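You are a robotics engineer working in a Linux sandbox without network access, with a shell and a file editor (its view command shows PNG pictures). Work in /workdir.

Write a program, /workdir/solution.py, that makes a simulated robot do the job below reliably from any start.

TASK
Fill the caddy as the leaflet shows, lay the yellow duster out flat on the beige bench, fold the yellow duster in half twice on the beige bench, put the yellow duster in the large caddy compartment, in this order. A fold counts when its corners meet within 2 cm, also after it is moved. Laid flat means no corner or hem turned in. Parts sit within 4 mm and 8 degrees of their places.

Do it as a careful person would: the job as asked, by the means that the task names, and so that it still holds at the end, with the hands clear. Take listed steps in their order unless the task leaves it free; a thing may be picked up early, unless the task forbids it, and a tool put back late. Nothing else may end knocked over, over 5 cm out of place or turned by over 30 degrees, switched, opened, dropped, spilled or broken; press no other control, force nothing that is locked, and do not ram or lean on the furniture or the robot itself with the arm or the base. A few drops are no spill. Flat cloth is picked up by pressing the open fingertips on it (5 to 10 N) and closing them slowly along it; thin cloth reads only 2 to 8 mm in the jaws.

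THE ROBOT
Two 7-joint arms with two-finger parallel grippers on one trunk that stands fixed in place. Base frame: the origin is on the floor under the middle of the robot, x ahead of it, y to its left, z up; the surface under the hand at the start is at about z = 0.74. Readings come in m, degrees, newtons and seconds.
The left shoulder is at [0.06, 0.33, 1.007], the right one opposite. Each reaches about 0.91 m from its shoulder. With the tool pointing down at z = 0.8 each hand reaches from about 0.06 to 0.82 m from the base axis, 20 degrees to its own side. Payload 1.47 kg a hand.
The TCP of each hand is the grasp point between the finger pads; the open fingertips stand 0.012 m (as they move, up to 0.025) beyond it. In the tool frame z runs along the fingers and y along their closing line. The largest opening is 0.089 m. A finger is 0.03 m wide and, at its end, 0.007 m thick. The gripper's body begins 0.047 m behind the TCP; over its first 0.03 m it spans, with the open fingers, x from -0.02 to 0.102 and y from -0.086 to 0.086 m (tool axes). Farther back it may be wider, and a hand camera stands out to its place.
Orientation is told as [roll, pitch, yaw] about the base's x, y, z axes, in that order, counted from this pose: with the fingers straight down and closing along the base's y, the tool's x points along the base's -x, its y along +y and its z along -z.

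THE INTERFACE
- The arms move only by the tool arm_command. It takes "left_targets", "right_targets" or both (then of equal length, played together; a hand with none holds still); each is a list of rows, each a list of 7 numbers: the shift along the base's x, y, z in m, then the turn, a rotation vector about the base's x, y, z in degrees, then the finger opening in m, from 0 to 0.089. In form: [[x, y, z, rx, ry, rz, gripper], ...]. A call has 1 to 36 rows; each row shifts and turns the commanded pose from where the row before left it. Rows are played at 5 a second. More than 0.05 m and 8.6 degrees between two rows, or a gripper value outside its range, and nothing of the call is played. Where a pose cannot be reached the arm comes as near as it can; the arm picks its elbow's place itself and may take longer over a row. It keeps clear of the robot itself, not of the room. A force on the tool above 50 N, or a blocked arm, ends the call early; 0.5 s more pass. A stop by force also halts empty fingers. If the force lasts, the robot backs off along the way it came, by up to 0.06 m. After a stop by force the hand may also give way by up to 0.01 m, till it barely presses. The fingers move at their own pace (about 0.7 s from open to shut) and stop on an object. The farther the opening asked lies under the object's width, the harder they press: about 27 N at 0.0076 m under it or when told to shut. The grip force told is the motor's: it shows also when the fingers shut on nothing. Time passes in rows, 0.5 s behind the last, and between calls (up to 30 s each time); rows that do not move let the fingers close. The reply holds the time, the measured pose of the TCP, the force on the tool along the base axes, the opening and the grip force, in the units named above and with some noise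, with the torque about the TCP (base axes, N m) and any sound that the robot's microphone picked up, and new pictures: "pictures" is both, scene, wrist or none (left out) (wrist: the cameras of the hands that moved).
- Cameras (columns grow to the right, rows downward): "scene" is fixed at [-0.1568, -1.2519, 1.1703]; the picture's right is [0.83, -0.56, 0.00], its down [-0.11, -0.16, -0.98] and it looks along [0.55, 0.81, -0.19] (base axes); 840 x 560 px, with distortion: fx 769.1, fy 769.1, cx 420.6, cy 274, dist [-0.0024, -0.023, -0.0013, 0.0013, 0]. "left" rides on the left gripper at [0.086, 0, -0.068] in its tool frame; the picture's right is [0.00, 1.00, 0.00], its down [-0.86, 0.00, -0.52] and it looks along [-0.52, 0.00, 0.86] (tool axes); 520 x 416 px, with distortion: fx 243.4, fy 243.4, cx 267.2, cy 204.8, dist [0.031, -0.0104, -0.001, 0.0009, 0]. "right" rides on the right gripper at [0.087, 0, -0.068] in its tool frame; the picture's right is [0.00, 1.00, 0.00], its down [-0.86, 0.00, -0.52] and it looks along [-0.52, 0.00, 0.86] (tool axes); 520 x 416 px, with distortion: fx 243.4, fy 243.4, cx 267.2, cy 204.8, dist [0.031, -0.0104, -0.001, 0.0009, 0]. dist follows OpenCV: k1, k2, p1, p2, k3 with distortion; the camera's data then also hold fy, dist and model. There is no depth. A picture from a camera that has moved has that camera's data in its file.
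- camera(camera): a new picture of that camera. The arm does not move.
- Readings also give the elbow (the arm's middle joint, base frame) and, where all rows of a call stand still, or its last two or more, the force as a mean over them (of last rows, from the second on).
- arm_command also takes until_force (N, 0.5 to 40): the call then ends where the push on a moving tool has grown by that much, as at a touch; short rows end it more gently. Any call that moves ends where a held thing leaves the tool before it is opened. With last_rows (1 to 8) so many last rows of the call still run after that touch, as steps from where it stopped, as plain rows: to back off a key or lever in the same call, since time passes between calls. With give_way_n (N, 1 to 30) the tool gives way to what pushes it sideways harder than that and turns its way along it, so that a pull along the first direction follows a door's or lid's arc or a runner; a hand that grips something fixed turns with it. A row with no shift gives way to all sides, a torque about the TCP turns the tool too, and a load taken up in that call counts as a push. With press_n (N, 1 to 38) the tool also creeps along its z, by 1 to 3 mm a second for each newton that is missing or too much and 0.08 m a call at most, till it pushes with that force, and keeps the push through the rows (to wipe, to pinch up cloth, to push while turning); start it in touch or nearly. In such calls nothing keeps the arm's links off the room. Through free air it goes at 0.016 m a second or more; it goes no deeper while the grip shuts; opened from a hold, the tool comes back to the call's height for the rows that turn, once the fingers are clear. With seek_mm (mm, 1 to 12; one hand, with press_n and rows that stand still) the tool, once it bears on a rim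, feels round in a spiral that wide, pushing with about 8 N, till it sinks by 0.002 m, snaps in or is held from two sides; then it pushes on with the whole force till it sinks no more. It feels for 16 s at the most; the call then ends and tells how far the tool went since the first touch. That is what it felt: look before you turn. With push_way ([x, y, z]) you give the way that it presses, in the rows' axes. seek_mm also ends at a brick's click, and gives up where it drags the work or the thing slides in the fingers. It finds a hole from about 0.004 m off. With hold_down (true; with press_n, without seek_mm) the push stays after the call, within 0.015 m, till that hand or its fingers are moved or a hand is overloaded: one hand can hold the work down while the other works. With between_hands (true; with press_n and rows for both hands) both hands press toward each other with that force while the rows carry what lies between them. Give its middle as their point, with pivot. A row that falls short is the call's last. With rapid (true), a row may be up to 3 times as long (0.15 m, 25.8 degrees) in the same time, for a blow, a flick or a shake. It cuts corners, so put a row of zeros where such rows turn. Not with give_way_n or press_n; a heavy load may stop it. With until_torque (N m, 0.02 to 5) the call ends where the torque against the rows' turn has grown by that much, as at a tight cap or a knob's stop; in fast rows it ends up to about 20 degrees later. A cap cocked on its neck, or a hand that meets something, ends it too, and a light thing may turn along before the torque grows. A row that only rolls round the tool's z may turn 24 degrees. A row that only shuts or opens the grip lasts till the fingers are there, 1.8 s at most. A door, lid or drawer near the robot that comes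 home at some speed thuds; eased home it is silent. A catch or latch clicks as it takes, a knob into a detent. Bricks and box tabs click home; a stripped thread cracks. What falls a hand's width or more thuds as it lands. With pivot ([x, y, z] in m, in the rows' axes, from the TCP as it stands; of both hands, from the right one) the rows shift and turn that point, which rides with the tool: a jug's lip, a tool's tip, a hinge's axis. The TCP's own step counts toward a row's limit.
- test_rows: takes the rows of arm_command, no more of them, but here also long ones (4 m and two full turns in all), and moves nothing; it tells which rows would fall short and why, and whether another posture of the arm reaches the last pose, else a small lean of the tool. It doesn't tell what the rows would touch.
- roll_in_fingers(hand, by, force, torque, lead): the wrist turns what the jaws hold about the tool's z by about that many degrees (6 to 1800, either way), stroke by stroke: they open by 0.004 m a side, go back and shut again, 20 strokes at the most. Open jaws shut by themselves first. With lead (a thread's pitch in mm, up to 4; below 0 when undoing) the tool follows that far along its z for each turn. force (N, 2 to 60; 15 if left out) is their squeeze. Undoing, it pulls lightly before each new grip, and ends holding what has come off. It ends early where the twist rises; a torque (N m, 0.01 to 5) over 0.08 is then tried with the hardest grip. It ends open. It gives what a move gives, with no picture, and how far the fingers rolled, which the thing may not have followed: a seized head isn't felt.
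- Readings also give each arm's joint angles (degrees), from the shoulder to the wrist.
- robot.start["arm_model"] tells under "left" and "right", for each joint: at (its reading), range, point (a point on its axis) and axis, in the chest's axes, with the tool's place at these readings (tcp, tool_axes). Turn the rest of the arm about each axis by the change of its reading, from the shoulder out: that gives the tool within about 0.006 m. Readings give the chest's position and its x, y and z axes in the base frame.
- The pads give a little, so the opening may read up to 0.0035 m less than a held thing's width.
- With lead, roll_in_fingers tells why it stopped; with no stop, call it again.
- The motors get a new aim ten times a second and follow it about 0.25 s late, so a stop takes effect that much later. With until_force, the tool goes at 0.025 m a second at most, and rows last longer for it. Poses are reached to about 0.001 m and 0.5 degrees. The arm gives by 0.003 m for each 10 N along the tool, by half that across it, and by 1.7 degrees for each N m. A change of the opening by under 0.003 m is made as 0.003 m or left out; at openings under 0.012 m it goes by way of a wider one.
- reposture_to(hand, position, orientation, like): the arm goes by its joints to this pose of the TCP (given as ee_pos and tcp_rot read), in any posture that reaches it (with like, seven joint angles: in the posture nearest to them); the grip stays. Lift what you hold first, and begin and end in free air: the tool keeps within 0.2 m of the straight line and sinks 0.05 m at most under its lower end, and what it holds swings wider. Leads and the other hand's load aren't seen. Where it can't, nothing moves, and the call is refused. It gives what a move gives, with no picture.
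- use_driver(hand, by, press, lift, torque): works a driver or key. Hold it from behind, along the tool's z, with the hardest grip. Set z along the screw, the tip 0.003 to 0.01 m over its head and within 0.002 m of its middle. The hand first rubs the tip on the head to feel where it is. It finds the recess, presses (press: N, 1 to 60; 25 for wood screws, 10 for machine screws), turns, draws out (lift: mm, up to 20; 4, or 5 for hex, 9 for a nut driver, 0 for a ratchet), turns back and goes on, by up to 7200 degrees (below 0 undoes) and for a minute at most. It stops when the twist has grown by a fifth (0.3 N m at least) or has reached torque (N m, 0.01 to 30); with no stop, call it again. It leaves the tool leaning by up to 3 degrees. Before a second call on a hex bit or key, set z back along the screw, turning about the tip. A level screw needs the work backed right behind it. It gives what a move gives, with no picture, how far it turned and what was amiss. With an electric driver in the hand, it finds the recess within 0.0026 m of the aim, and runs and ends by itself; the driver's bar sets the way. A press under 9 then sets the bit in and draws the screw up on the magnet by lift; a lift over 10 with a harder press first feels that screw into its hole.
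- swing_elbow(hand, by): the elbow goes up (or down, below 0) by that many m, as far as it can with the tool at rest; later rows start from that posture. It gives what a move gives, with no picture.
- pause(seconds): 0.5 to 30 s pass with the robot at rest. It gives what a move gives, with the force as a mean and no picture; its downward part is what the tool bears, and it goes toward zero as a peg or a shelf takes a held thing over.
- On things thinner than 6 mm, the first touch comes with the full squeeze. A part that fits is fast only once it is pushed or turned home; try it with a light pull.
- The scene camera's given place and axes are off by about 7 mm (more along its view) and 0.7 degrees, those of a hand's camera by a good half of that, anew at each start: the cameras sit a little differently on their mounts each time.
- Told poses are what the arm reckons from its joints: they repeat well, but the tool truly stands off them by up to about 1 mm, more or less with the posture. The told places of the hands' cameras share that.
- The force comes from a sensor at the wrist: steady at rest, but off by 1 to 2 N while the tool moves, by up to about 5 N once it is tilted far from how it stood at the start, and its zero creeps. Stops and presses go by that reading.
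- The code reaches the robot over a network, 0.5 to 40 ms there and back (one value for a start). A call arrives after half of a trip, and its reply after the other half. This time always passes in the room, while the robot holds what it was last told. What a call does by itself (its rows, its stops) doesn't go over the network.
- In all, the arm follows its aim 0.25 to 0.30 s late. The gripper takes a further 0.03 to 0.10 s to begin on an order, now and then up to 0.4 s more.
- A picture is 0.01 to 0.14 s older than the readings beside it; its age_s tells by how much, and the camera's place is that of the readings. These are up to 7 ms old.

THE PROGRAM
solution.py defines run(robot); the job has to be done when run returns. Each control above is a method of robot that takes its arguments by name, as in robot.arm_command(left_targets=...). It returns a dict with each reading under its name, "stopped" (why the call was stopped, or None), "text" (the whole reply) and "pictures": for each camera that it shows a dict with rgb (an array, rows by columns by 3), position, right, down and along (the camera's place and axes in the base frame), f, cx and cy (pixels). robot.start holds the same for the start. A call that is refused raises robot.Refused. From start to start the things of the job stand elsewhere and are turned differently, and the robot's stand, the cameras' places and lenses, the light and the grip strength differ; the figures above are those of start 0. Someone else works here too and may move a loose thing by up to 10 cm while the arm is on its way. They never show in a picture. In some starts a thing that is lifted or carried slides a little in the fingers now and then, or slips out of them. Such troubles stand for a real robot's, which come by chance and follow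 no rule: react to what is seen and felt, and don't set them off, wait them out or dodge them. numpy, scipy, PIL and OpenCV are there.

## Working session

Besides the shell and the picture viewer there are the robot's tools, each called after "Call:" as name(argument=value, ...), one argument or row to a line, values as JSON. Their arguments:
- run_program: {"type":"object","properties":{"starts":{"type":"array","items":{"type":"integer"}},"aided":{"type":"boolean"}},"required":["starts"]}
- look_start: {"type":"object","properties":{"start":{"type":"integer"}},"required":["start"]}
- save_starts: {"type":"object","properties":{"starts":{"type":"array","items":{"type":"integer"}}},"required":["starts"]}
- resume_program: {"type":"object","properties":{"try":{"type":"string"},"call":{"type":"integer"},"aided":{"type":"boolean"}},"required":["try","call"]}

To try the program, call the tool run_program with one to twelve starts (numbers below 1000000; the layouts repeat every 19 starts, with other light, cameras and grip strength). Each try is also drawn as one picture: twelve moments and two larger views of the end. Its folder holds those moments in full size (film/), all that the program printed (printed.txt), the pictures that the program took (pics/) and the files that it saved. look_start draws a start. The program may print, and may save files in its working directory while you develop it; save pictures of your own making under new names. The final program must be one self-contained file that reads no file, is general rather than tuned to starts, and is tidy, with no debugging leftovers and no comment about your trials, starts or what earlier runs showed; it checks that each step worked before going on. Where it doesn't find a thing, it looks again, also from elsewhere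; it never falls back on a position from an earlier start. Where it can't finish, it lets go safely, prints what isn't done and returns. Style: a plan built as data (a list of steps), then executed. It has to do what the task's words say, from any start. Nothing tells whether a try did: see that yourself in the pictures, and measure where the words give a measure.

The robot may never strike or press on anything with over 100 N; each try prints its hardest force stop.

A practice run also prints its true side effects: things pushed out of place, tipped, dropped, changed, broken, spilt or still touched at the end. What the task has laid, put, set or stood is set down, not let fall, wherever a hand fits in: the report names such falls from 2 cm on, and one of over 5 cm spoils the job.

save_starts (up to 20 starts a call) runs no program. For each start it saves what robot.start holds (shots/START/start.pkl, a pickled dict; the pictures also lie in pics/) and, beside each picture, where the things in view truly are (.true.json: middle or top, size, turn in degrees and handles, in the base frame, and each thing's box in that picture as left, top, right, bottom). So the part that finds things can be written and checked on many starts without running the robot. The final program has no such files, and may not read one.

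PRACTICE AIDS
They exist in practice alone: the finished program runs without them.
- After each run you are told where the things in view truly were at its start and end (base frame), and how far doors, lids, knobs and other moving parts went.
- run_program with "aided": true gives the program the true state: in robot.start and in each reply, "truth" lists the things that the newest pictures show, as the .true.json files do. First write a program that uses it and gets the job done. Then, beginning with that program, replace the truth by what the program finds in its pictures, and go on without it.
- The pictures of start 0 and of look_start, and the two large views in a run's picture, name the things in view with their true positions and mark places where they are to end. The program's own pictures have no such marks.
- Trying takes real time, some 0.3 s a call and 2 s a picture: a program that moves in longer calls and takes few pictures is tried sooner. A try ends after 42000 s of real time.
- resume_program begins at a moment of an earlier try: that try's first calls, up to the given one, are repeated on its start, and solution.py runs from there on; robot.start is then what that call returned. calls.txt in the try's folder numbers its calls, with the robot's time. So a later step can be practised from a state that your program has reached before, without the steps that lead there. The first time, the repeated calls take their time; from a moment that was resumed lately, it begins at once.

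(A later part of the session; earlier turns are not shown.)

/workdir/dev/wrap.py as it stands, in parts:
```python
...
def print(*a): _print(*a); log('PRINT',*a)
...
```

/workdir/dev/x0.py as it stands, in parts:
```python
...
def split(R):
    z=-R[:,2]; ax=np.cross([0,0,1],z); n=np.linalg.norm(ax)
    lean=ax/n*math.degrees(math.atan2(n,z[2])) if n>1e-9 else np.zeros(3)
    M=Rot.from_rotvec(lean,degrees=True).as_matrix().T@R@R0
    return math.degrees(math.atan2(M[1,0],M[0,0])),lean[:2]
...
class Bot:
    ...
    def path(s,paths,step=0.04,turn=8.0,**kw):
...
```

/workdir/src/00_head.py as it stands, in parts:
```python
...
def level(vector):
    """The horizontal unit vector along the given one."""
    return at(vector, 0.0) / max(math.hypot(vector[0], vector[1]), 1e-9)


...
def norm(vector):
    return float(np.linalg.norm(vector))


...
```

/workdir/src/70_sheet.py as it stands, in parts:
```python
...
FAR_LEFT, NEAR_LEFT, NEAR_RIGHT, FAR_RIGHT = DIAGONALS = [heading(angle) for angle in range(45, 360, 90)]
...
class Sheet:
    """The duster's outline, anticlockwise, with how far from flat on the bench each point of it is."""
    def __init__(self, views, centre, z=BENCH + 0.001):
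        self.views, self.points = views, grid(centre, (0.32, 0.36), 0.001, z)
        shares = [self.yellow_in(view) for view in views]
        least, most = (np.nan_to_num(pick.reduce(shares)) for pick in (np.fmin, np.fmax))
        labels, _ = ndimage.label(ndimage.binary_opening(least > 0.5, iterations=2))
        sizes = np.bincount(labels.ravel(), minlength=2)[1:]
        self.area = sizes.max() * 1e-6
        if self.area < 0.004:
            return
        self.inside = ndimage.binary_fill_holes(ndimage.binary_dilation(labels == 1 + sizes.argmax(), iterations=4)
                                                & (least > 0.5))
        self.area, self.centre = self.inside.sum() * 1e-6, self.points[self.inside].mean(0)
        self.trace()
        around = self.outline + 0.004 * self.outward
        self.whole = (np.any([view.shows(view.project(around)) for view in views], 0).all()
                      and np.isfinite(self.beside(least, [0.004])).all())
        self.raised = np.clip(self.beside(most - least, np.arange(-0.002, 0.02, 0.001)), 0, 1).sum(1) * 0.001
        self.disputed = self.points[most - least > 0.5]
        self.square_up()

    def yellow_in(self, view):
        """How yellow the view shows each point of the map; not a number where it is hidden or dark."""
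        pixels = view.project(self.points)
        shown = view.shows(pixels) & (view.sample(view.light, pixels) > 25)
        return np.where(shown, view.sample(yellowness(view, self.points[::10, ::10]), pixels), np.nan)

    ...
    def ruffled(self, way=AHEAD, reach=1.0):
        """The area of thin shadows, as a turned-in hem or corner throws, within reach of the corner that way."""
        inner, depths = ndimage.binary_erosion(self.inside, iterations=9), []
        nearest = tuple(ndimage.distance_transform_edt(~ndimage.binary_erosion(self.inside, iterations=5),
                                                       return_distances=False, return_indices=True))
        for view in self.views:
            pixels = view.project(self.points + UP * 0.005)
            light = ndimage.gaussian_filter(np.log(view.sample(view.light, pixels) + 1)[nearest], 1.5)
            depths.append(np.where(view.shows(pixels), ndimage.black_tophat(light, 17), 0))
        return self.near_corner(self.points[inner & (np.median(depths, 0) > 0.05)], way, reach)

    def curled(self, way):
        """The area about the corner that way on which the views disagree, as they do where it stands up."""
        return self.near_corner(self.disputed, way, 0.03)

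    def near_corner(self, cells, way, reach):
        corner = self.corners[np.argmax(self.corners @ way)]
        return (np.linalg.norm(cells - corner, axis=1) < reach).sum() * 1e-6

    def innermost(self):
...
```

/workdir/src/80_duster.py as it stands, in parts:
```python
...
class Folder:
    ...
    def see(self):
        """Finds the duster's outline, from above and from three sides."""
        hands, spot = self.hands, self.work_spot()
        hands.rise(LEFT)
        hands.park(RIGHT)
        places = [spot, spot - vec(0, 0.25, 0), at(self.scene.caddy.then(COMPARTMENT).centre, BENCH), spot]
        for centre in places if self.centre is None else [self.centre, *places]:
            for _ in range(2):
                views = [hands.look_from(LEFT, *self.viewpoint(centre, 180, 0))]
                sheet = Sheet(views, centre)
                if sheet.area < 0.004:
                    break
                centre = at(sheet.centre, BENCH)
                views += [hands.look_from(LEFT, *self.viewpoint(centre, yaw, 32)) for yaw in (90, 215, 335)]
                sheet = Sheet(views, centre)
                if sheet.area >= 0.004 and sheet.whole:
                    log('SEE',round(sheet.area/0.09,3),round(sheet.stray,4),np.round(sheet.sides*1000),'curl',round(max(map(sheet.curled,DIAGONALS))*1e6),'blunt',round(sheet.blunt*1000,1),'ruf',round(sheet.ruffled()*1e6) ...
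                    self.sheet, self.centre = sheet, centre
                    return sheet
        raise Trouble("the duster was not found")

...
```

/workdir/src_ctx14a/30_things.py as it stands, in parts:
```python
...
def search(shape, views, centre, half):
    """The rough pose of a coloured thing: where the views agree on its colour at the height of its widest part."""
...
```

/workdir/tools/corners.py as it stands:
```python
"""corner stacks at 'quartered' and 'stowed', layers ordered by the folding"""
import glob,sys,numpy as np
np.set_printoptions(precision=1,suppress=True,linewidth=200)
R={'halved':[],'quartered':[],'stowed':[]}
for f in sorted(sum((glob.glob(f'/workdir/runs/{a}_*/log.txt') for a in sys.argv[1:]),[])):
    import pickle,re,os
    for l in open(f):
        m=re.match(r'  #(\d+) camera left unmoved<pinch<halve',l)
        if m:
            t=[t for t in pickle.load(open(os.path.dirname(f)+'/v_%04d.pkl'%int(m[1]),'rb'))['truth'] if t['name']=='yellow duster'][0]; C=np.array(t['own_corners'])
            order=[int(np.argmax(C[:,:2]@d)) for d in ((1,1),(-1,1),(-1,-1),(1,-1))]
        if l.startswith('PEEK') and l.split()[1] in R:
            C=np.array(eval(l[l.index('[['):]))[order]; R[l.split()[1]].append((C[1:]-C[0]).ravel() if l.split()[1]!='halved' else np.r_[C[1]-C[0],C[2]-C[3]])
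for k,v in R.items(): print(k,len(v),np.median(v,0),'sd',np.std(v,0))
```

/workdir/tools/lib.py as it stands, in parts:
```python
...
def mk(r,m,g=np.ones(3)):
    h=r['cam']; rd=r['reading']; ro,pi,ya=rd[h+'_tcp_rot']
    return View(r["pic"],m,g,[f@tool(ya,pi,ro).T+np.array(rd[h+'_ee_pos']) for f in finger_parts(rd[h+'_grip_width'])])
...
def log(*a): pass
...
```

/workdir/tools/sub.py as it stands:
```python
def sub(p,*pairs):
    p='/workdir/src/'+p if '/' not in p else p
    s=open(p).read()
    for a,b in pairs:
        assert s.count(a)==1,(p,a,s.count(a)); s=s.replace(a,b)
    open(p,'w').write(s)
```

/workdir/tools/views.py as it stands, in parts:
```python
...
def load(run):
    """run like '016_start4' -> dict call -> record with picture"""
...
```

Call:
run_program(
  starts=[418,342,429,430,431,432,433,434,435,436],
  aided=true,
)

```text
start 418: the program ran to its end; ended at 758 s after 463 calls; force stops 0; side effects: none; picture: runs/087_start418/film.png
truly, at the start (base frame, m): caddy middle [0.663, 0.256, 0.765], turned -90.0 degrees; long divider middle [0.494, 0.26, 0.765], turned -90.0 degrees; short divider middle [0.529, 0.326, 0.765], turned -90.0 degrees; short divider middle [0.529, 0.194, 0.765], turned -90.0 degrees; glass spray bottle middle [0.418, 0.305, 0.816], turned 104.0 degrees; cream cleaner bottle middle [0.545, 0.462, 0.811], turned -123.0 degrees; pink sponge middle [0.414, 0.115, 0.77], turned 27.0 degrees; yellow duster middle [0.604, -0.171, 0.756], its own corners [[0.657, -0.09, 0.742], [0.719, -0.166, 0.741], [0.494, -0.203, 0.741], [0.604, -0.07, 0.745]], 33% lying open; beige bench top [0.68, -0.43, 0.74], turned -90.0 degrees; large caddy compartment top [0.663, 0.31, 0.743], turned -90.0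 degrees
truly, at the end (base frame, m): caddy middle [0.663, 0.256, 0.765], turned -90.0 degrees; long divider middle [0.663, 0.21, 0.766], turned 0.0 degrees; short divider middle [0.629, 0.154, 0.766], turned -90.0 degrees; short divider middle [0.696, 0.155, 0.766], turned -90.0 degrees; glass spray bottle middle [0.731, 0.156, 0.82], turned -92.0 degrees; cream cleaner bottle middle [0.662, 0.155, 0.815], turned -92.0 degrees; pink sponge middle [0.595, 0.157, 0.774], turned -90.0 degrees; yellow duster middle [0.668, 0.312, 0.748], its own corners [[0.594, 0.381, 0.745], [0.598, 0.377, 0.753], [0.595, 0.382, 0.749], [0.594, 0.381, 0.747]], 26% lying open; beige bench top [0.68, -0.43, 0.74], turned -90.0 degrees; large caddy compartment top [0.663, 0.31, 0.743], turned -90.0 degrees
The job is done.

start 342: the program ran to its end; ended at 649 s after 415 calls; force stops 0; side effects: none; picture: runs/087_start342/film.png
truly, at the start (base frame, m): caddy middle [0.663, 0.256, 0.765], turned -90.0 degrees; long divider middle [0.494, 0.26, 0.765], turned -90.0 degrees; short divider middle [0.529, 0.326, 0.765], turned -90.0 degrees; short divider middle [0.529, 0.194, 0.765], turned -90.0 degrees; glass spray bottle middle [0.418, 0.305, 0.816], turned 104.0 degrees; cream cleaner bottle middle [0.545, 0.462, 0.811], turned -123.0 degrees; pink sponge middle [0.414, 0.115, 0.77], turned 27.0 degrees; yellow duster middle [0.604, -0.171, 0.756], its own corners [[0.657, -0.09, 0.742], [0.719, -0.166, 0.741], [0.494, -0.203, 0.741], [0.604, -0.07, 0.745]], 33% lying open; beige bench top [0.68, -0.43, 0.74], turned -90.0 degrees; large caddy compartment top [0.663, 0.31, 0.743], turned -90.0 degrees
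truly, at the end (base frame, m): caddy middle [0.663, 0.256, 0.765], turned -90.0 degrees; long divider middle [0.663, 0.21, 0.766], turned 0.0 degrees; short divider middle [0.629, 0.155, 0.766], turned -90.0 degrees; short divider middle [0.697, 0.155, 0.766], turned -90.0 degrees; glass spray bottle middle [0.728, 0.155, 0.82], turned -92.0 degrees; cream cleaner bottle middle [0.663, 0.156, 0.815], turned -93.0 degrees; pink sponge middle [0.595, 0.157, 0.774], turned -90.0 degrees; yellow duster middle [0.669, 0.312, 0.748], its own corners [[0.599, 0.387, 0.746], [0.603, 0.386, 0.748], [0.598, 0.381, 0.754], [0.598, 0.385, 0.745]], 26% lying open; beige bench top [0.68, -0.43, 0.74], turned -90.0 degrees; large caddy compartment top [0.663, 0.31, 0.743], turned -90.0 degrees
The job is done.

start 429: the program ran to its end; ended at 1160 s after 700 calls; force stops 0; side effects: none; picture: runs/087_start429/film.png
truly, at the start (base frame, m): caddy middle [0.62, 0.41, 0.765], turned -90.0 degrees; long divider middle [0.444, 0.41, 0.765], turned -90.0 degrees; short divider middle [0.479, 0.476, 0.765], turned -90.0 degrees; short divider middle [0.479, 0.344, 0.765], turned -90.0 degrees; glass spray bottle middle [0.387, 0.31, 0.816], turned -43.0 degrees; cream cleaner bottle middle [0.448, 0.591, 0.811], turned 69.0 degrees; pink sponge middle [0.396, 0.421, 0.77], turned -100.0 degrees; yellow duster middle [0.525, -0.057, 0.757], its own corners [[0.58, 0.013, 0.742], [0.641, -0.051, 0.743], [0.409, -0.121, 0.741], [0.492, 0.028, 0.752]], 37% lying open; beige bench top [0.63, -0.28, 0.74], turned -90.0 degrees; large caddy compartment top [0.62, 0.464, 0.743], turned -90.0 degrees; leaflet middle [0.834, 0.41, 0.873], turned -90.0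 degrees
truly, at the end (base frame, m): caddy middle [0.621, 0.413, 0.765], turned -90.0 degrees; long divider middle [0.621, 0.367, 0.766], turned 180.0 degrees; short divider middle [0.586, 0.312, 0.766], turned -90.0 degrees; short divider middle [0.654, 0.311, 0.766], turned 90.0 degrees; glass spray bottle middle [0.688, 0.312, 0.82], turned -90.0 degrees; cream cleaner bottle middle [0.621, 0.314, 0.815], turned -92.0 degrees; pink sponge middle [0.553, 0.312, 0.774], turned -90.0 degrees; yellow duster middle [0.624, 0.471, 0.748], its own corners [[0.555, 0.539, 0.753], [0.554, 0.543, 0.752], [0.551, 0.541, 0.746], [0.55, 0.539, 0.745]], 26% lying open; beige bench top [0.63, -0.28, 0.74], turned -90.0 degrees; large caddy compartment top [0.621, 0.467, 0.743], turned -90.0 degrees
Looking again: the near short divider is not in the hand.
The job is done.

start 430: the program ran to its end; ended at 760 s after 474 calls; force stops 0; side effects: none; picture: runs/087_start430/film.png
truly, at the start (base frame, m): caddy middle [0.67, 0.36, 0.765], turned -90.0 degrees; long divider middle [0.494, 0.36, 0.765], turned -90.0 degrees; short divider middle [0.529, 0.426, 0.765], turned -90.0 degrees; short divider middle [0.529, 0.294, 0.765], turned -90.0 degrees; glass spray bottle middle [0.592, 0.572, 0.816], turned -27.0 degrees; cream cleaner bottle middle [0.42, 0.539, 0.811], turned -168.0 degrees; pink sponge middle [0.424, 0.184, 0.77], turned -71.0 degrees; yellow duster middle [0.63, -0.079, 0.755], its own corners [[0.724, -0.023, 0.741], [0.755, -0.11, 0.741], [0.509, -0.161, 0.741], [0.584, 0.029, 0.741]], 39% lying open; beige bench top [0.68, -0.33, 0.74], turned -90.0 degrees; large caddy compartment top [0.67, 0.414, 0.743], turned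 -90.0 degrees
truly, at the end (base frame, m): caddy middle [0.671, 0.361, 0.765], turned -90.0 degrees; long divider middle [0.671, 0.314, 0.766], turned -180.0 degrees; short divider middle [0.638, 0.259, 0.766], turned 90.0 degrees; short divider middle [0.706, 0.26, 0.766], turned -90.0 degrees; glass spray bottle middle [0.74, 0.262, 0.82], turned -90.0 degrees; cream cleaner bottle middle [0.672, 0.261, 0.815], turned -92.0 degrees; pink sponge middle [0.604, 0.262, 0.774], turned -90.0 degrees; yellow duster middle [0.675, 0.422, 0.751], its own corners [[0.593, 0.481, 0.745], [0.604, 0.482, 0.75], [0.6, 0.489, 0.748], [0.596, 0.476, 0.748]], 26% lying open; beige bench top [0.68, -0.33, 0.74], turned -90.0 degrees; large caddy compartment top [0.671, 0.415, 0.743], turned -90.0 degrees
The job is done.

start 431: the program ran to its end; ended at 730 s after 483 calls; force stops 0; side effects: none; picture: runs/087_start431/film.png
truly, at the start (base frame, m): caddy middle [0.57, 0.46, 0.765], turned -90.0 degrees; long divider middle [0.394, 0.46, 0.765], turned -90.0 degrees; short divider middle [0.429, 0.526, 0.765], turned -90.0 degrees; short divider middle [0.429, 0.394, 0.765], turned -90.0 degrees; glass spray bottle middle [0.332, 0.344, 0.816], turned 164.0 degrees; cream cleaner bottle middle [0.338, 0.617, 0.811], turned -140.0 degrees; pink sponge middle [0.333, 0.425, 0.77], turned 161.0 degrees; yellow duster middle [0.463, 0.045, 0.755], its own corners [[0.538, 0.106, 0.746], [0.581, 0.005, 0.741], [0.338, 0.015, 0.741], [0.434, 0.155, 0.741]], 39% lying open; beige bench top [0.58, -0.23, 0.74], turned -90.0 degrees; large caddy compartment top [0.57, 0.514, 0.743], turned -90.0 degrees
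truly, at the end (base frame, m): caddy middle [0.571, 0.46, 0.765], turned -90.0 degrees; long divider middle [0.572, 0.414, 0.766], turned -180.0 degrees; short divider middle [0.538, 0.359, 0.766], turned -90.0 degrees; short divider middle [0.606, 0.359, 0.766], turned -90.0 degrees; glass spray bottle middle [0.64, 0.36, 0.82], turned -90.0 degrees; cream cleaner bottle middle [0.573, 0.361, 0.815], turned -90.0 degrees; pink sponge middle [0.503, 0.36, 0.774], turned -90.0 degrees; yellow duster middle [0.575, 0.516, 0.748], its own corners [[0.503, 0.586, 0.75], [0.507, 0.588, 0.751], [0.506, 0.584, 0.753], [0.503, 0.582, 0.745]], 27% lying open; beige bench top [0.58, -0.23, 0.74], turned -90.0 degrees; large caddy compartment top [0.571, 0.514, 0.743], turned -90.0 degrees
The job is done.

start 432: the program ran to its end; ended at 1107 s after 618 calls; force stops 0; side effects: none; picture: runs/087_start432/film.png
truly, at the start (base frame, m): caddy middle [0.52, 0.46, 0.765], turned -90.0 degrees; long divider middle [0.344, 0.46, 0.765], turned -90.0 degrees; short divider middle [0.379, 0.526, 0.765], turned -90.0 degrees; short divider middle [0.379, 0.394, 0.765], turned -90.0 degrees; glass spray bottle middle [0.273, 0.223, 0.816], turned -165.0 degrees; cream cleaner bottle middle [0.338, 0.665, 0.811], turned -159.0 degrees; pink sponge middle [0.282, 0.423, 0.77], turned 104.0 degrees; yellow duster middle [0.482, 0.012, 0.755], its own corners [[0.55, 0.06, 0.743], [0.588, -0.022, 0.741], [0.362, -0.095, 0.744], [0.442, 0.159, 0.741]], 44% lying open; beige bench top [0.53, -0.23, 0.74], turned -90.0 degrees; large caddy compartment top [0.52, 0.514, 0.743], turned -90.0 degrees
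truly, at the end (base frame, m): caddy middle [0.521, 0.46, 0.765], turned -90.0 degrees; long divider middle [0.522, 0.414, 0.766], turned 180.0 degrees; short divider middle [0.487, 0.359, 0.766], turned -90.0 degrees; short divider middle [0.556, 0.358, 0.766], turned -90.0 degrees; glass spray bottle middle [0.59, 0.36, 0.82], turned -86.0 degrees; cream cleaner bottle middle [0.522, 0.358, 0.815], turned -92.0 degrees; pink sponge middle [0.454, 0.361, 0.774], turned -90.0 degrees; yellow duster middle [0.525, 0.516, 0.748], its own corners [[0.459, 0.588, 0.756], [0.457, 0.593, 0.752], [0.456, 0.586, 0.75], [0.453, 0.586, 0.745]], 27% lying open; beige bench top [0.53, -0.23, 0.74], turned -90.0 degrees; large caddy compartment top [0.521, 0.514, 0.743], turned -90.0 degrees; leaflet middle [0.734, 0.46, 0.873], turned -90.0 degrees
The job is done.

start 433: the program ran to its end; ended at 1060 s after 685 calls; force stops 0; side effects: none; picture: runs/087_start433/film.png
truly, at the start (base frame, m): caddy middle [0.62, 0.41, 0.765], turned -90.0 degrees; long divider middle [0.444, 0.41, 0.765], turned -90.0 degrees; short divider middle [0.479, 0.476, 0.765], turned -90.0 degrees; short divider middle [0.479, 0.344, 0.765], turned -90.0 degrees; glass spray bottle middle [0.393, 0.277, 0.816], turned 11.0 degrees; cream cleaner bottle middle [0.452, 0.6, 0.811], turned 1.0 degrees; pink sponge middle [0.375, 0.453, 0.77], turned 114.0 degrees; yellow duster middle [0.498, -0.036, 0.755], its own corners [[0.552, 0.029, 0.745], [0.612, -0.047, 0.741], [0.406, -0.166, 0.741], [0.433, 0.078, 0.741]], 38% lying open; beige bench top [0.63, -0.28, 0.74], turned -90.0 degrees; large caddy compartment top [0.62, 0.464, 0.743], turned -90.0 degrees
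truly, at the end (base frame, m): caddy middle [0.621, 0.41, 0.765], turned -90.0 degrees; long divider middle [0.622, 0.364, 0.766], turned 0.0 degrees; short divider middle [0.588, 0.309, 0.766], turned -90.0 degrees; short divider middle [0.655, 0.309, 0.766], turned 90.0 degrees; glass spray bottle middle [0.689, 0.31, 0.82], turned -92.0 degrees; cream cleaner bottle middle [0.622, 0.309, 0.815], turned -90.0 degrees; pink sponge middle [0.554, 0.311, 0.774], turned -90.0 degrees; yellow duster middle [0.625, 0.468, 0.748], its own corners [[0.551, 0.538, 0.745], [0.557, 0.531, 0.752], [0.555, 0.541, 0.748], [0.553, 0.532, 0.747]], 27% lying open; beige bench top [0.63, -0.28, 0.74], turned -90.0 degrees; large caddy compartment top [0.621, 0.464, 0.743], turned -90.0 degrees
Looking again: the long divider is not in the hand.
The job is done.

start 434: the program ran to its end; ended at 975 s after 623 calls; force stops 0; side effects: none; picture: runs/087_start434/film.png
truly, at the start (base frame, m): caddy middle [0.52, 0.51, 0.765], turned -90.0 degrees; long divider middle [0.344, 0.51, 0.765], turned -90.0 degrees; short divider middle [0.379, 0.576, 0.765], turned -90.0 degrees; short divider middle [0.379, 0.444, 0.765], turned -90.0 degrees; glass spray bottle middle [0.271, 0.252, 0.816], turned 86.0 degrees; cream cleaner bottle middle [0.278, 0.668, 0.811], turned -139.0 degrees; pink sponge middle [0.374, 0.703, 0.77], turned 97.0 degrees; yellow duster middle [0.469, 0.072, 0.756], its own corners [[0.544, 0.152, 0.741], [0.591, 0.053, 0.741], [0.354, 0.055, 0.743], [0.439, 0.182, 0.741]], 38% lying open; beige bench top [0.53, -0.18, 0.74], turned -90.0 degrees; large caddy compartment top [0.52, 0.564, 0.743], turned -90.0 degrees;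 leaflet middle [0.734, 0.51, 0.873], turned -90.0 degrees
truly, at the end (base frame, m): caddy middle [0.519, 0.511, 0.765], turned -90.0 degrees; long divider middle [0.519, 0.465, 0.766], turned -180.0 degrees; short divider middle [0.485, 0.411, 0.766], turned -90.0 degrees; short divider middle [0.554, 0.41, 0.766], turned -90.0 degrees; glass spray bottle middle [0.587, 0.411, 0.82], turned -91.0 degrees; cream cleaner bottle middle [0.519, 0.411, 0.815], turned -86.0 degrees; pink sponge middle [0.452, 0.409, 0.774], turned -90.0 degrees; yellow duster middle [0.524, 0.568, 0.748], its own corners [[0.447, 0.637, 0.745], [0.455, 0.629, 0.753], [0.455, 0.64, 0.75], [0.449, 0.633, 0.748]], 28% lying open; beige bench top [0.53, -0.18, 0.74], turned -90.0 degrees; large caddy compartment top [0.519, 0.565, 0.743], turned -90.0 degrees; folded blue t-shirt middle [0.38, -0.86, 0.771], turned -89.0 degrees; folded blue t-shirt middle [0.39, -0.855, 0.75], turned -91.0 degrees; leaflet middle [0.734, 0.51, 0.873], turned -90.0 degrees
Looking again: the long divider is not in the hand.
Looking again: the cream cleaner does not stand where it was put.
The job is done.

start 435: the program ran to its end; ended at 705 s after 455 calls; force stops 0; side effects: none; picture: runs/087_start435/film.png
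truly, at the start (base frame, m): caddy middle [0.513, 0.381, 0.765], turned -91.0 degrees; long divider middle [0.344, 0.36, 0.765], turned -90.0 degrees; short divider middle [0.379, 0.426, 0.765], turned -90.0 degrees; short divider middle [0.379, 0.294, 0.765], turned -90.0 degrees; glass spray bottle middle [0.29, 0.2, 0.816], turned 93.0 degrees; cream cleaner bottle middle [0.282, 0.455, 0.811], turned 11.0 degrees; pink sponge middle [0.294, 0.306, 0.77], turned -90.0 degrees; yellow duster middle [0.421, -0.046, 0.754], its own corners [[0.487, 0.004, 0.741], [0.531, -0.067, 0.748], [0.316, -0.07, 0.741], [0.348, 0.083, 0.741]], 41% lying open; beige bench top [0.53, -0.33, 0.74], turned -90.0 degrees; large caddy compartment top [0.514, 0.435, 0.743], turned -91.0 degrees; leaflet middle [0.736, 0.365, 0.873], turned -90.0 degrees
truly, at the end (base frame, m): caddy middle [0.513, 0.381, 0.765], turned -91.0 degrees; long divider middle [0.513, 0.335, 0.766], turned 179.0 degrees; short divider middle [0.478, 0.28, 0.766], turned 89.0 degrees; short divider middle [0.545, 0.279, 0.766], turned -91.0 degrees; glass spray bottle middle [0.579, 0.279, 0.82], turned -92.0 degrees; cream cleaner bottle middle [0.512, 0.28, 0.815], turned -89.0 degrees; pink sponge middle [0.444, 0.282, 0.774], turned -91.0 degrees; yellow duster middle [0.512, 0.439, 0.748], its own corners [[0.443, 0.509, 0.749], [0.443, 0.514, 0.747], [0.439, 0.51, 0.747], [0.439, 0.505, 0.745]], 27% lying open; beige bench top [0.53, -0.33, 0.74], turned -90.0 degrees; large caddy compartment top [0.514, 0.435, 0.743], turned -91.0 degrees; leaflet middle [0.736, 0.365, 0.873], turned -90.0 degrees
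The job is done.

start 436: the program ran to its end; ended at 814 s after 517 calls; force stops 0; side effects: none; picture: runs/087_start436/film.png
truly, at the start (base frame, m): caddy middle [0.66, 0.4, 0.765], turned -88.0 degrees; long divider middle [0.494, 0.36, 0.765], turned -90.0 degrees; short divider middle [0.529, 0.426, 0.765], turned -90.0 degrees; short divider middle [0.529, 0.294, 0.765], turned -90.0 degrees; glass spray bottle middle [0.42, 0.34, 0.816], turned -147.0 degrees; cream cleaner bottle middle [0.502, 0.582, 0.811], turned 12.0 degrees; pink sponge middle [0.426, 0.461, 0.77], turned 109.0 degrees; yellow duster middle [0.647, -0.095, 0.753], its own corners [[0.719, -0.029, 0.741], [0.767, -0.117, 0.741], [0.55, -0.074, 0.741], [0.622, 0.025, 0.743]], 37% lying open; beige bench top [0.68, -0.33, 0.74], turned -90.0 degrees; large caddy compartment top [0.658, 0.453, 0.743], turned -88.0 degrees
truly, at the end (base frame, m): caddy middle [0.662, 0.4, 0.765], turned -87.0 degrees; long divider middle [0.664, 0.353, 0.766], turned -177.0 degrees; short divider middle [0.633, 0.297, 0.766], turned 93.0 degrees; short divider middle [0.7, 0.3, 0.766], turned -87.0 degrees; glass spray bottle middle [0.734, 0.303, 0.82], turned -88.0 degrees; cream cleaner bottle middle [0.666, 0.298, 0.815], turned -87.0 degrees; pink sponge middle [0.6, 0.298, 0.774], turned -87.0 degrees; yellow duster middle [0.664, 0.458, 0.748], its own corners [[0.584, 0.521, 0.745], [0.591, 0.516, 0.75], [0.587, 0.526, 0.748], [0.585, 0.517, 0.747]], 27% lying open; beige bench top [0.68, -0.33, 0.74], turned -90.0 degrees; large caddy compartment top [0.66, 0.453, 0.743], turned -87.0 degrees
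Looking again: the long divider is not in the hand.
The job is done.
```

```bash
cd /workdir; python tools/sum.py 087; python tools/corners.py 087
```

```text
342 fit 2.9mm 3.0° @342 . 0/1/4/0 H3 w2.8 Q11 w4.6 S10 (s3 154 r19) {done} 649
418 fit 1.3mm 2.0° @380 . 0/6/3/0 0/0/0/4 H6 w2.9 Q12 w4.3 S10 (s3 153 r68) {done} 758
429 fit 1.3mm 2.0° SLIP {the near short divider is not in the hand.} @552 .. 0/2/0/11 0/8/15/0 0/0/0/18 0/7/9/0 0/0/0/17 H4 w2.9 Q7 w4.4 S9 (s3 154 r0) {done} 1160
430 fit 1.8mm 2.0° @381 . 0/0/0/15 0/0/0/0 H9 w2.8 Q11 w4.3 S14 (s6 157 r155) {done} 760
431 fit 2.4mm 0.0° @420 . 1/0/0/7 H8 w2.9 Q9 w4.4 S9 (s4 154 r215) {done} 730
432 fit 2.0mm 4.0° @351 .. 0/0/0/3 0/6/0/0 14/0/4/3 0/8/0/0 0/0/4/2 0/22/0/0 0/0/0/4 H4 w2.9 Q12 w4.3 S13 (s3 155 r23) {done} 1107
433 fit 1.5mm 2.0° SLIP {the long divider is not in the hand.} @686 . 0/2/2/6 0/0/4/0 H10 w2.9 Q13 w4.5 S12 (s5 154 r107) {done} 1060
434 fit 1.9mm 4.0° SLIP {the long divider is not in the hand.} {the cream cleaner does not stand where it was put.} @602 .. 0/1/0/0 H6 w2.7 Q13 w4.4 S14 (s7 154 r80) {done} 975
435 fit 1.1mm 2.0° @333 .. 0/0/0/3 H7 w2.9 Q9 w4.4 S10 (s4 156 r85) {done} 705
436 fit 2.2mm 1.0° SLIP {the long divider is not in the hand.} @440 . 0/1/2/0 0/0/0/0 H8 w2.7 Q12 w4.4 S11 (s3 153 r20) {done} 814
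halved 10 [-1.5 -2.   2.  -3.   1.   1.5] sd [1.6 5.6 0.9 2.2 2.7 1. ]
quartered 10 [-2.   1.5  1.5  1.5  4.   3.  -4.5  4.   6. ] sd [5.5 1.5 0.5 3.6 2.2 1.6 5.4 1.8 2.1]
stowed 10 [ 1.   0.   2.   4.   4.5  3.5  5.5 -2.   8. ] sd [1.1 3.7 1.4 2.1 2.6 1.7 2.9 4.  2. ]
```

```bash
cd /workdir && rm -rf src_ctx14a && cp -r src src_ctx14a; for s in 429 432 418 433 436 430; do grep -E "^(SEE|CURL|HALVE)" runs/087_start$s/log.txt | sed '/HALVE/,$d' | paste - - | grep -E "(0\.9[0-9]*|1\.0)\)$" | sed -E "s/^SEE \S+/$s/; s/curl [0-9]+//; s/open.*gaps (\[[^]]*\]) at (\[[^]]*\]).*CURL/\1 \2/; s/, /,/g"; done; grep -E "^SITS glass" runs/087_start342/log.txt; grep -B8 "does not stand where" runs/087_start434/log.txt | cut -c1-120 | grep -v travel
```

```text
429 0.0075 [305. 305. 305. 302.]  blunt 9.9 ruf 0 [305,306,291,299,432,417] [ 0.53  -0.022] [0,128,151,66] ([0,11,0,2],1.0)
429 0.0064 [302. 305. 306. 304.]  blunt 6.9 ruf 0 [307,302,296,303,431,424] [ 0.528 -0.022] [336,102,0,226] ([15,0,0,8],1.0)
429 0.0069 [307. 302. 299. 307.]  blunt 9.0 ruf 0 [308,307,292,295,432,417] [ 0.527 -0.016] [346,18,0,25] ([18,0,0,0],1.0)
429 0.0029 [304. 307. 304. 302.]  blunt 3.5 ruf 0 [307,306,303,302,432,429] [ 0.528 -0.02 ] [235,0,0,187] ([9,0,0,7],1.0)
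429 0.0073 [306. 303. 306. 306.]  blunt 8.3 ruf 0 [308,306,298,300,433,423] [ 0.529 -0.017] [361,0,0,0] ([17,0,0,0],1.0)
432 0.0037 [304. 304. 303. 302.]  blunt 5.1 ruf 0 [306,299,302,302,431,424] [ 0.51  -0.056] [36,0,0,144] ([3,0,0,0],1.0)
432 0.0041 [304. 304. 305. 301.]  blunt 5.4 ruf 0 [304,303,303,301,431,425] [ 0.507 -0.061] [48,0,0,244] ([0,0,0,6],0.99)
432 0.0099 [291. 286. 308. 311.]  blunt 10.7 ruf 21 [260,305,301,295,394,426] [ 0.523 -0.068] [84,20,0,700] ([3,4,0,14],0.98)
432 0.0036 [303. 304. 306. 302.]  blunt 5.0 ruf 0 [301,303,304,302,429,427] [ 0.508 -0.062] [60,0,118,300] ([0,0,0,8],0.99)
432 0.0036 [305. 303. 306. 304.]  blunt 4.7 ruf 0 [304,303,303,302,428,429] [ 0.509 -0.058] [14,31,0,178] ([2,4,0,0],1.0)
432 0.0054 [299. 304. 306. 306.]  blunt 6.9 ruf 0 [295,302,302,305,428,422] [ 0.526 -0.068] [0,0,66,655] ([0,0,0,22],1.0)
432 0.0038 [304. 304. 304. 303.]  blunt 5.1 ruf 0 [306,303,304,303,429,431] [ 0.508 -0.058] [159,0,0,160] ([4,0,0,0],1.0)
418 0.014 [308. 284. 289. 303.]  blunt 12.5 ruf 46 [300,303,298,273,423,407] [ 0.646 -0.179] [0,0,14,7] ([0,0,6,3],0.95)
418 0.005 [305. 305. 305. 300.]  blunt 5.7 ruf 0 [302,306,299,301,431,423] [ 0.576 -0.16 ] [0,22,0,0] ([0,4,0,0],1.0)
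433 0.004 [299. 295. 302. 304.]  blunt 4.5 ruf 641 [301,302,288,303,432,412] [ 0.566 -0.053] [54,0,0,171] ([6,0,2,2],0.98)
433 0.0047 [305. 304. 306. 302.]  blunt 5.3 ruf 0 [304,302,297,306,433,421] [ 0.529 -0.025] [0,0,0,0] ([0,0,4,0],1.0)
436 0.0161 [297. 241. 307. 316.]  blunt 17.0 ruf 1258 [304,290,189,307,346,414] [ 0.583 -0.084] [0,0,0,272] ([0,0,1,2],0.91)
436 0.0026 [306. 303. 307. 302.]  blunt 3.4 ruf 0 [305,305,305,308,438,426] [ 0.577 -0.063] [0,0,0,0] ([0,0,0,0],1.0)
430 0.0081 [297. 298. 304. 298.]  blunt 8.7 ruf 335 [291,300,291,301,428,408] [ 0.59  -0.083] [255,0,0,0] ([15,0,0,0],0.96)
430 0.0051 [305. 303. 307. 302.]  blunt 5.8 ruf 0 [303,304,301,306,436,423] [ 0.58  -0.066] [0,0,0,0] ([0,0,0,0],1.0)
SITS glass spray (-2.1,-0.4,-0.83) true (-2.8,-0.7,-2.00)
SITS glass spray (-1.5,-0.1,-0.76) true (-2.8,-0.7,-2.00)
SITS glass spray (-1.5,-0.1,-0.75) true (-2.8,-0.7,-2.00)
  #273 386s/313 wait<look_from<look_at l:[0.6043 0.426 0.9774] [  0.   0. -169.9] F[ 0. -0.1 -0.2] T[ 0.02 -0.01 0. ] w0
  #274 camera left look_from<look_at<close_ups
  #276 389s/316 wait<look_from<look_at l:[0.4767 0.4849 0.9776] [ 0.1  0.3 -59.9] F[ 0.2 -0.2 -0.2] T[0.03 0.01 0. ] w0.
  #277 camera left look_from<look_at<close_ups
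caddy 3 0.99
follow cream cleaner 3 0.18 (520.0,412.4,0.08,z3) (-9.0,15.6,-1.08)
PRINT Looking again: the cream cleaner does not stand where it was put.
```

```bash
cd /workdir && cat > /tmp/e8.py <<'EOF'
import sys; sys.path.insert(0,'tools')
from sub import sub
sub('70_sheet.py',
('''        """The area about the corner that way on which the views disagree, as they do where it stands up."""
        return self.near_corner(self.disputed, way, 0.03)

    def near_corner(self, cells, way, reach):
        corner = self.corners[np.argmax(self.corners @ way)]
        return (np.linalg.norm(cells - corner, axis=1) < reach).sum() * 1e-6
''','''        """How high the corner that way stands, by how far its tip shifts from view to view."""
        corner = self.corner(way)
        out, near = level(corner - self.centre), np.linalg.norm(self.points - corner, axis=2) < 0.025
        sights = [((corner - view.eye) @ out / (view.eye - corner)[2], (self.points[near & (share > 0.5)] @ out).max())
                  for view, share in zip(self.views, self.shares) if share[near].max() > 0.5]
        slants, tips = np.reshape(sights, (-1, 2)).T
        return np.polyfit(slants, tips, 1)[0] if len(slants) and np.ptp(slants) > 0.25 else 0.0

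    def corner(self, way):
        return self.corners[np.argmax(self.corners @ way)]
'''),
('''        return self.near_corner(self.points[inner & (np.median(depths, 0) > 0.05)], way, reach)
''','''        shadows = self.points[inner & (np.median(depths, 0) > 0.05)]
        return (np.linalg.norm(shadows - self.corner(way), axis=1) < reach).sum() * 1e-6
'''),
('        self.disputed = self.points[most - least > 0.5]\n',''),
('        shares = [self.yellow_in(view) for view in views]\n','        self.shares = [self.yellow_in(view) for view in views]\n'),
('pick.reduce(shares)','pick.reduce(self.shares)'))
sub('80_duster.py',("DIAGONALS))*1e6)","DIAGONALS))*1e3)"),("sheet.curled(d)*1e6","sheet.curled(d)*1e3"))
EOF
python /tmp/e8.py; cat > tools/curl.py <<'EOF'
from lib import *
import re,os
rows=[]
for f in sorted(sum((glob.glob(f'/workdir/runs/{a}_*/log.txt') for a in sys.argv[1:]),[])):
    L=open(f).read().split('\n'); d=os.path.dirname(f)
    try: mount=np.array(eval(re.search(r'\[.*?\]',next(l for l in L if l.startswith('MOUNT')))[0])); cams=[]
    except StopIteration: continue
    for l in L:
        m=re.match(r'  #(\d+) camera left look_from<see<(\w+)',l)
        if m: cams.append(int(m[1])); kind=m[2]
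        m=re.match(r'SEE .* open ([\d.]+)',l)
        if m and (float(m[1])>0.96 or kind=='quarter'):
            R=[pickle.load(open(d+'/v_%04d.pkl'%n,'rb')) for n in cams[-4:]]
            t=[t for t in R[0]['truth'] if t['name']=='yellow duster'][0]; C=np.array(t['own_corners'])
            sh=Sheet([mk(r,mount) for r in R],np.array(t['centre']))
            if kind=='quarter': rows.append((4,C[:,2].max()*1000-741,sh.curled(FAR_LEFT)*1000,sh.blunt*1000))
            else: rows+=[(k,C[np.argmax(C@w),2]*1000-741,sh.curled(w)*1000,sh.blunt*1000) for k,w in enumerate(DIAGONALS)]
rows=np.array(rows); np.save('/tmp/curl.npy',rows)
for k in range(5):
    r=rows[rows[:,0]==k]; print(k,end=': ')
    for lo,hi in ((-1,2),(2,6),(6,10),(10,14),(14,18),(18,40)):
        s=r[(r[:,1]>=lo)&(r[:,1]<hi)]
        if len(s): print(f'z{lo}-{hi} n{len(s)} {s[:,2].min():.0f}..{np.median(s[:,2]):.0f}..{s[:,2].max():.0f}',end=' | ')
    print()
EOF
cd tools; python curl.py 082 084 085 087
```

```text
0: z-1-2 n68 -3..0..5 | z2-6 n24 0..3..8 | z6-10 n20 0..6..9 | z10-14 n11 8..10..13 | z14-18 n13 0..14..17 | z18-40 n11 11..16..33 | 
1: z-1-2 n118 -7..-0..4 | z2-6 n10 0..4..7 | z6-10 n12 0..1..8 | z10-14 n4 0..9..12 | z14-18 n1 0..0..0 | z18-40 n2 3..12..20 | 
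2: z-1-2 n120 -5..-1..2 | z2-6 n15 -0..1..4 | z6-10 n9 0..5..9 | z10-14 n2 0..5..10 | z18-40 n1 0..0..0 | 
3: z-1-2 n79 -5..-1..18 | z2-6 n24 -5..2..8 | z6-10 n16 -1..6..11 | z10-14 n10 0..10..12 | z14-18 n6 0..13..16 | z18-40 n12 17..20..22 | 
4: z2-6 n16 0..3..5 | z6-10 n19 0..2..6 | z10-14 n5 0..5..9 | z14-18 n3 2..4..6 | z18-40 n1 1..1..1 | 
```

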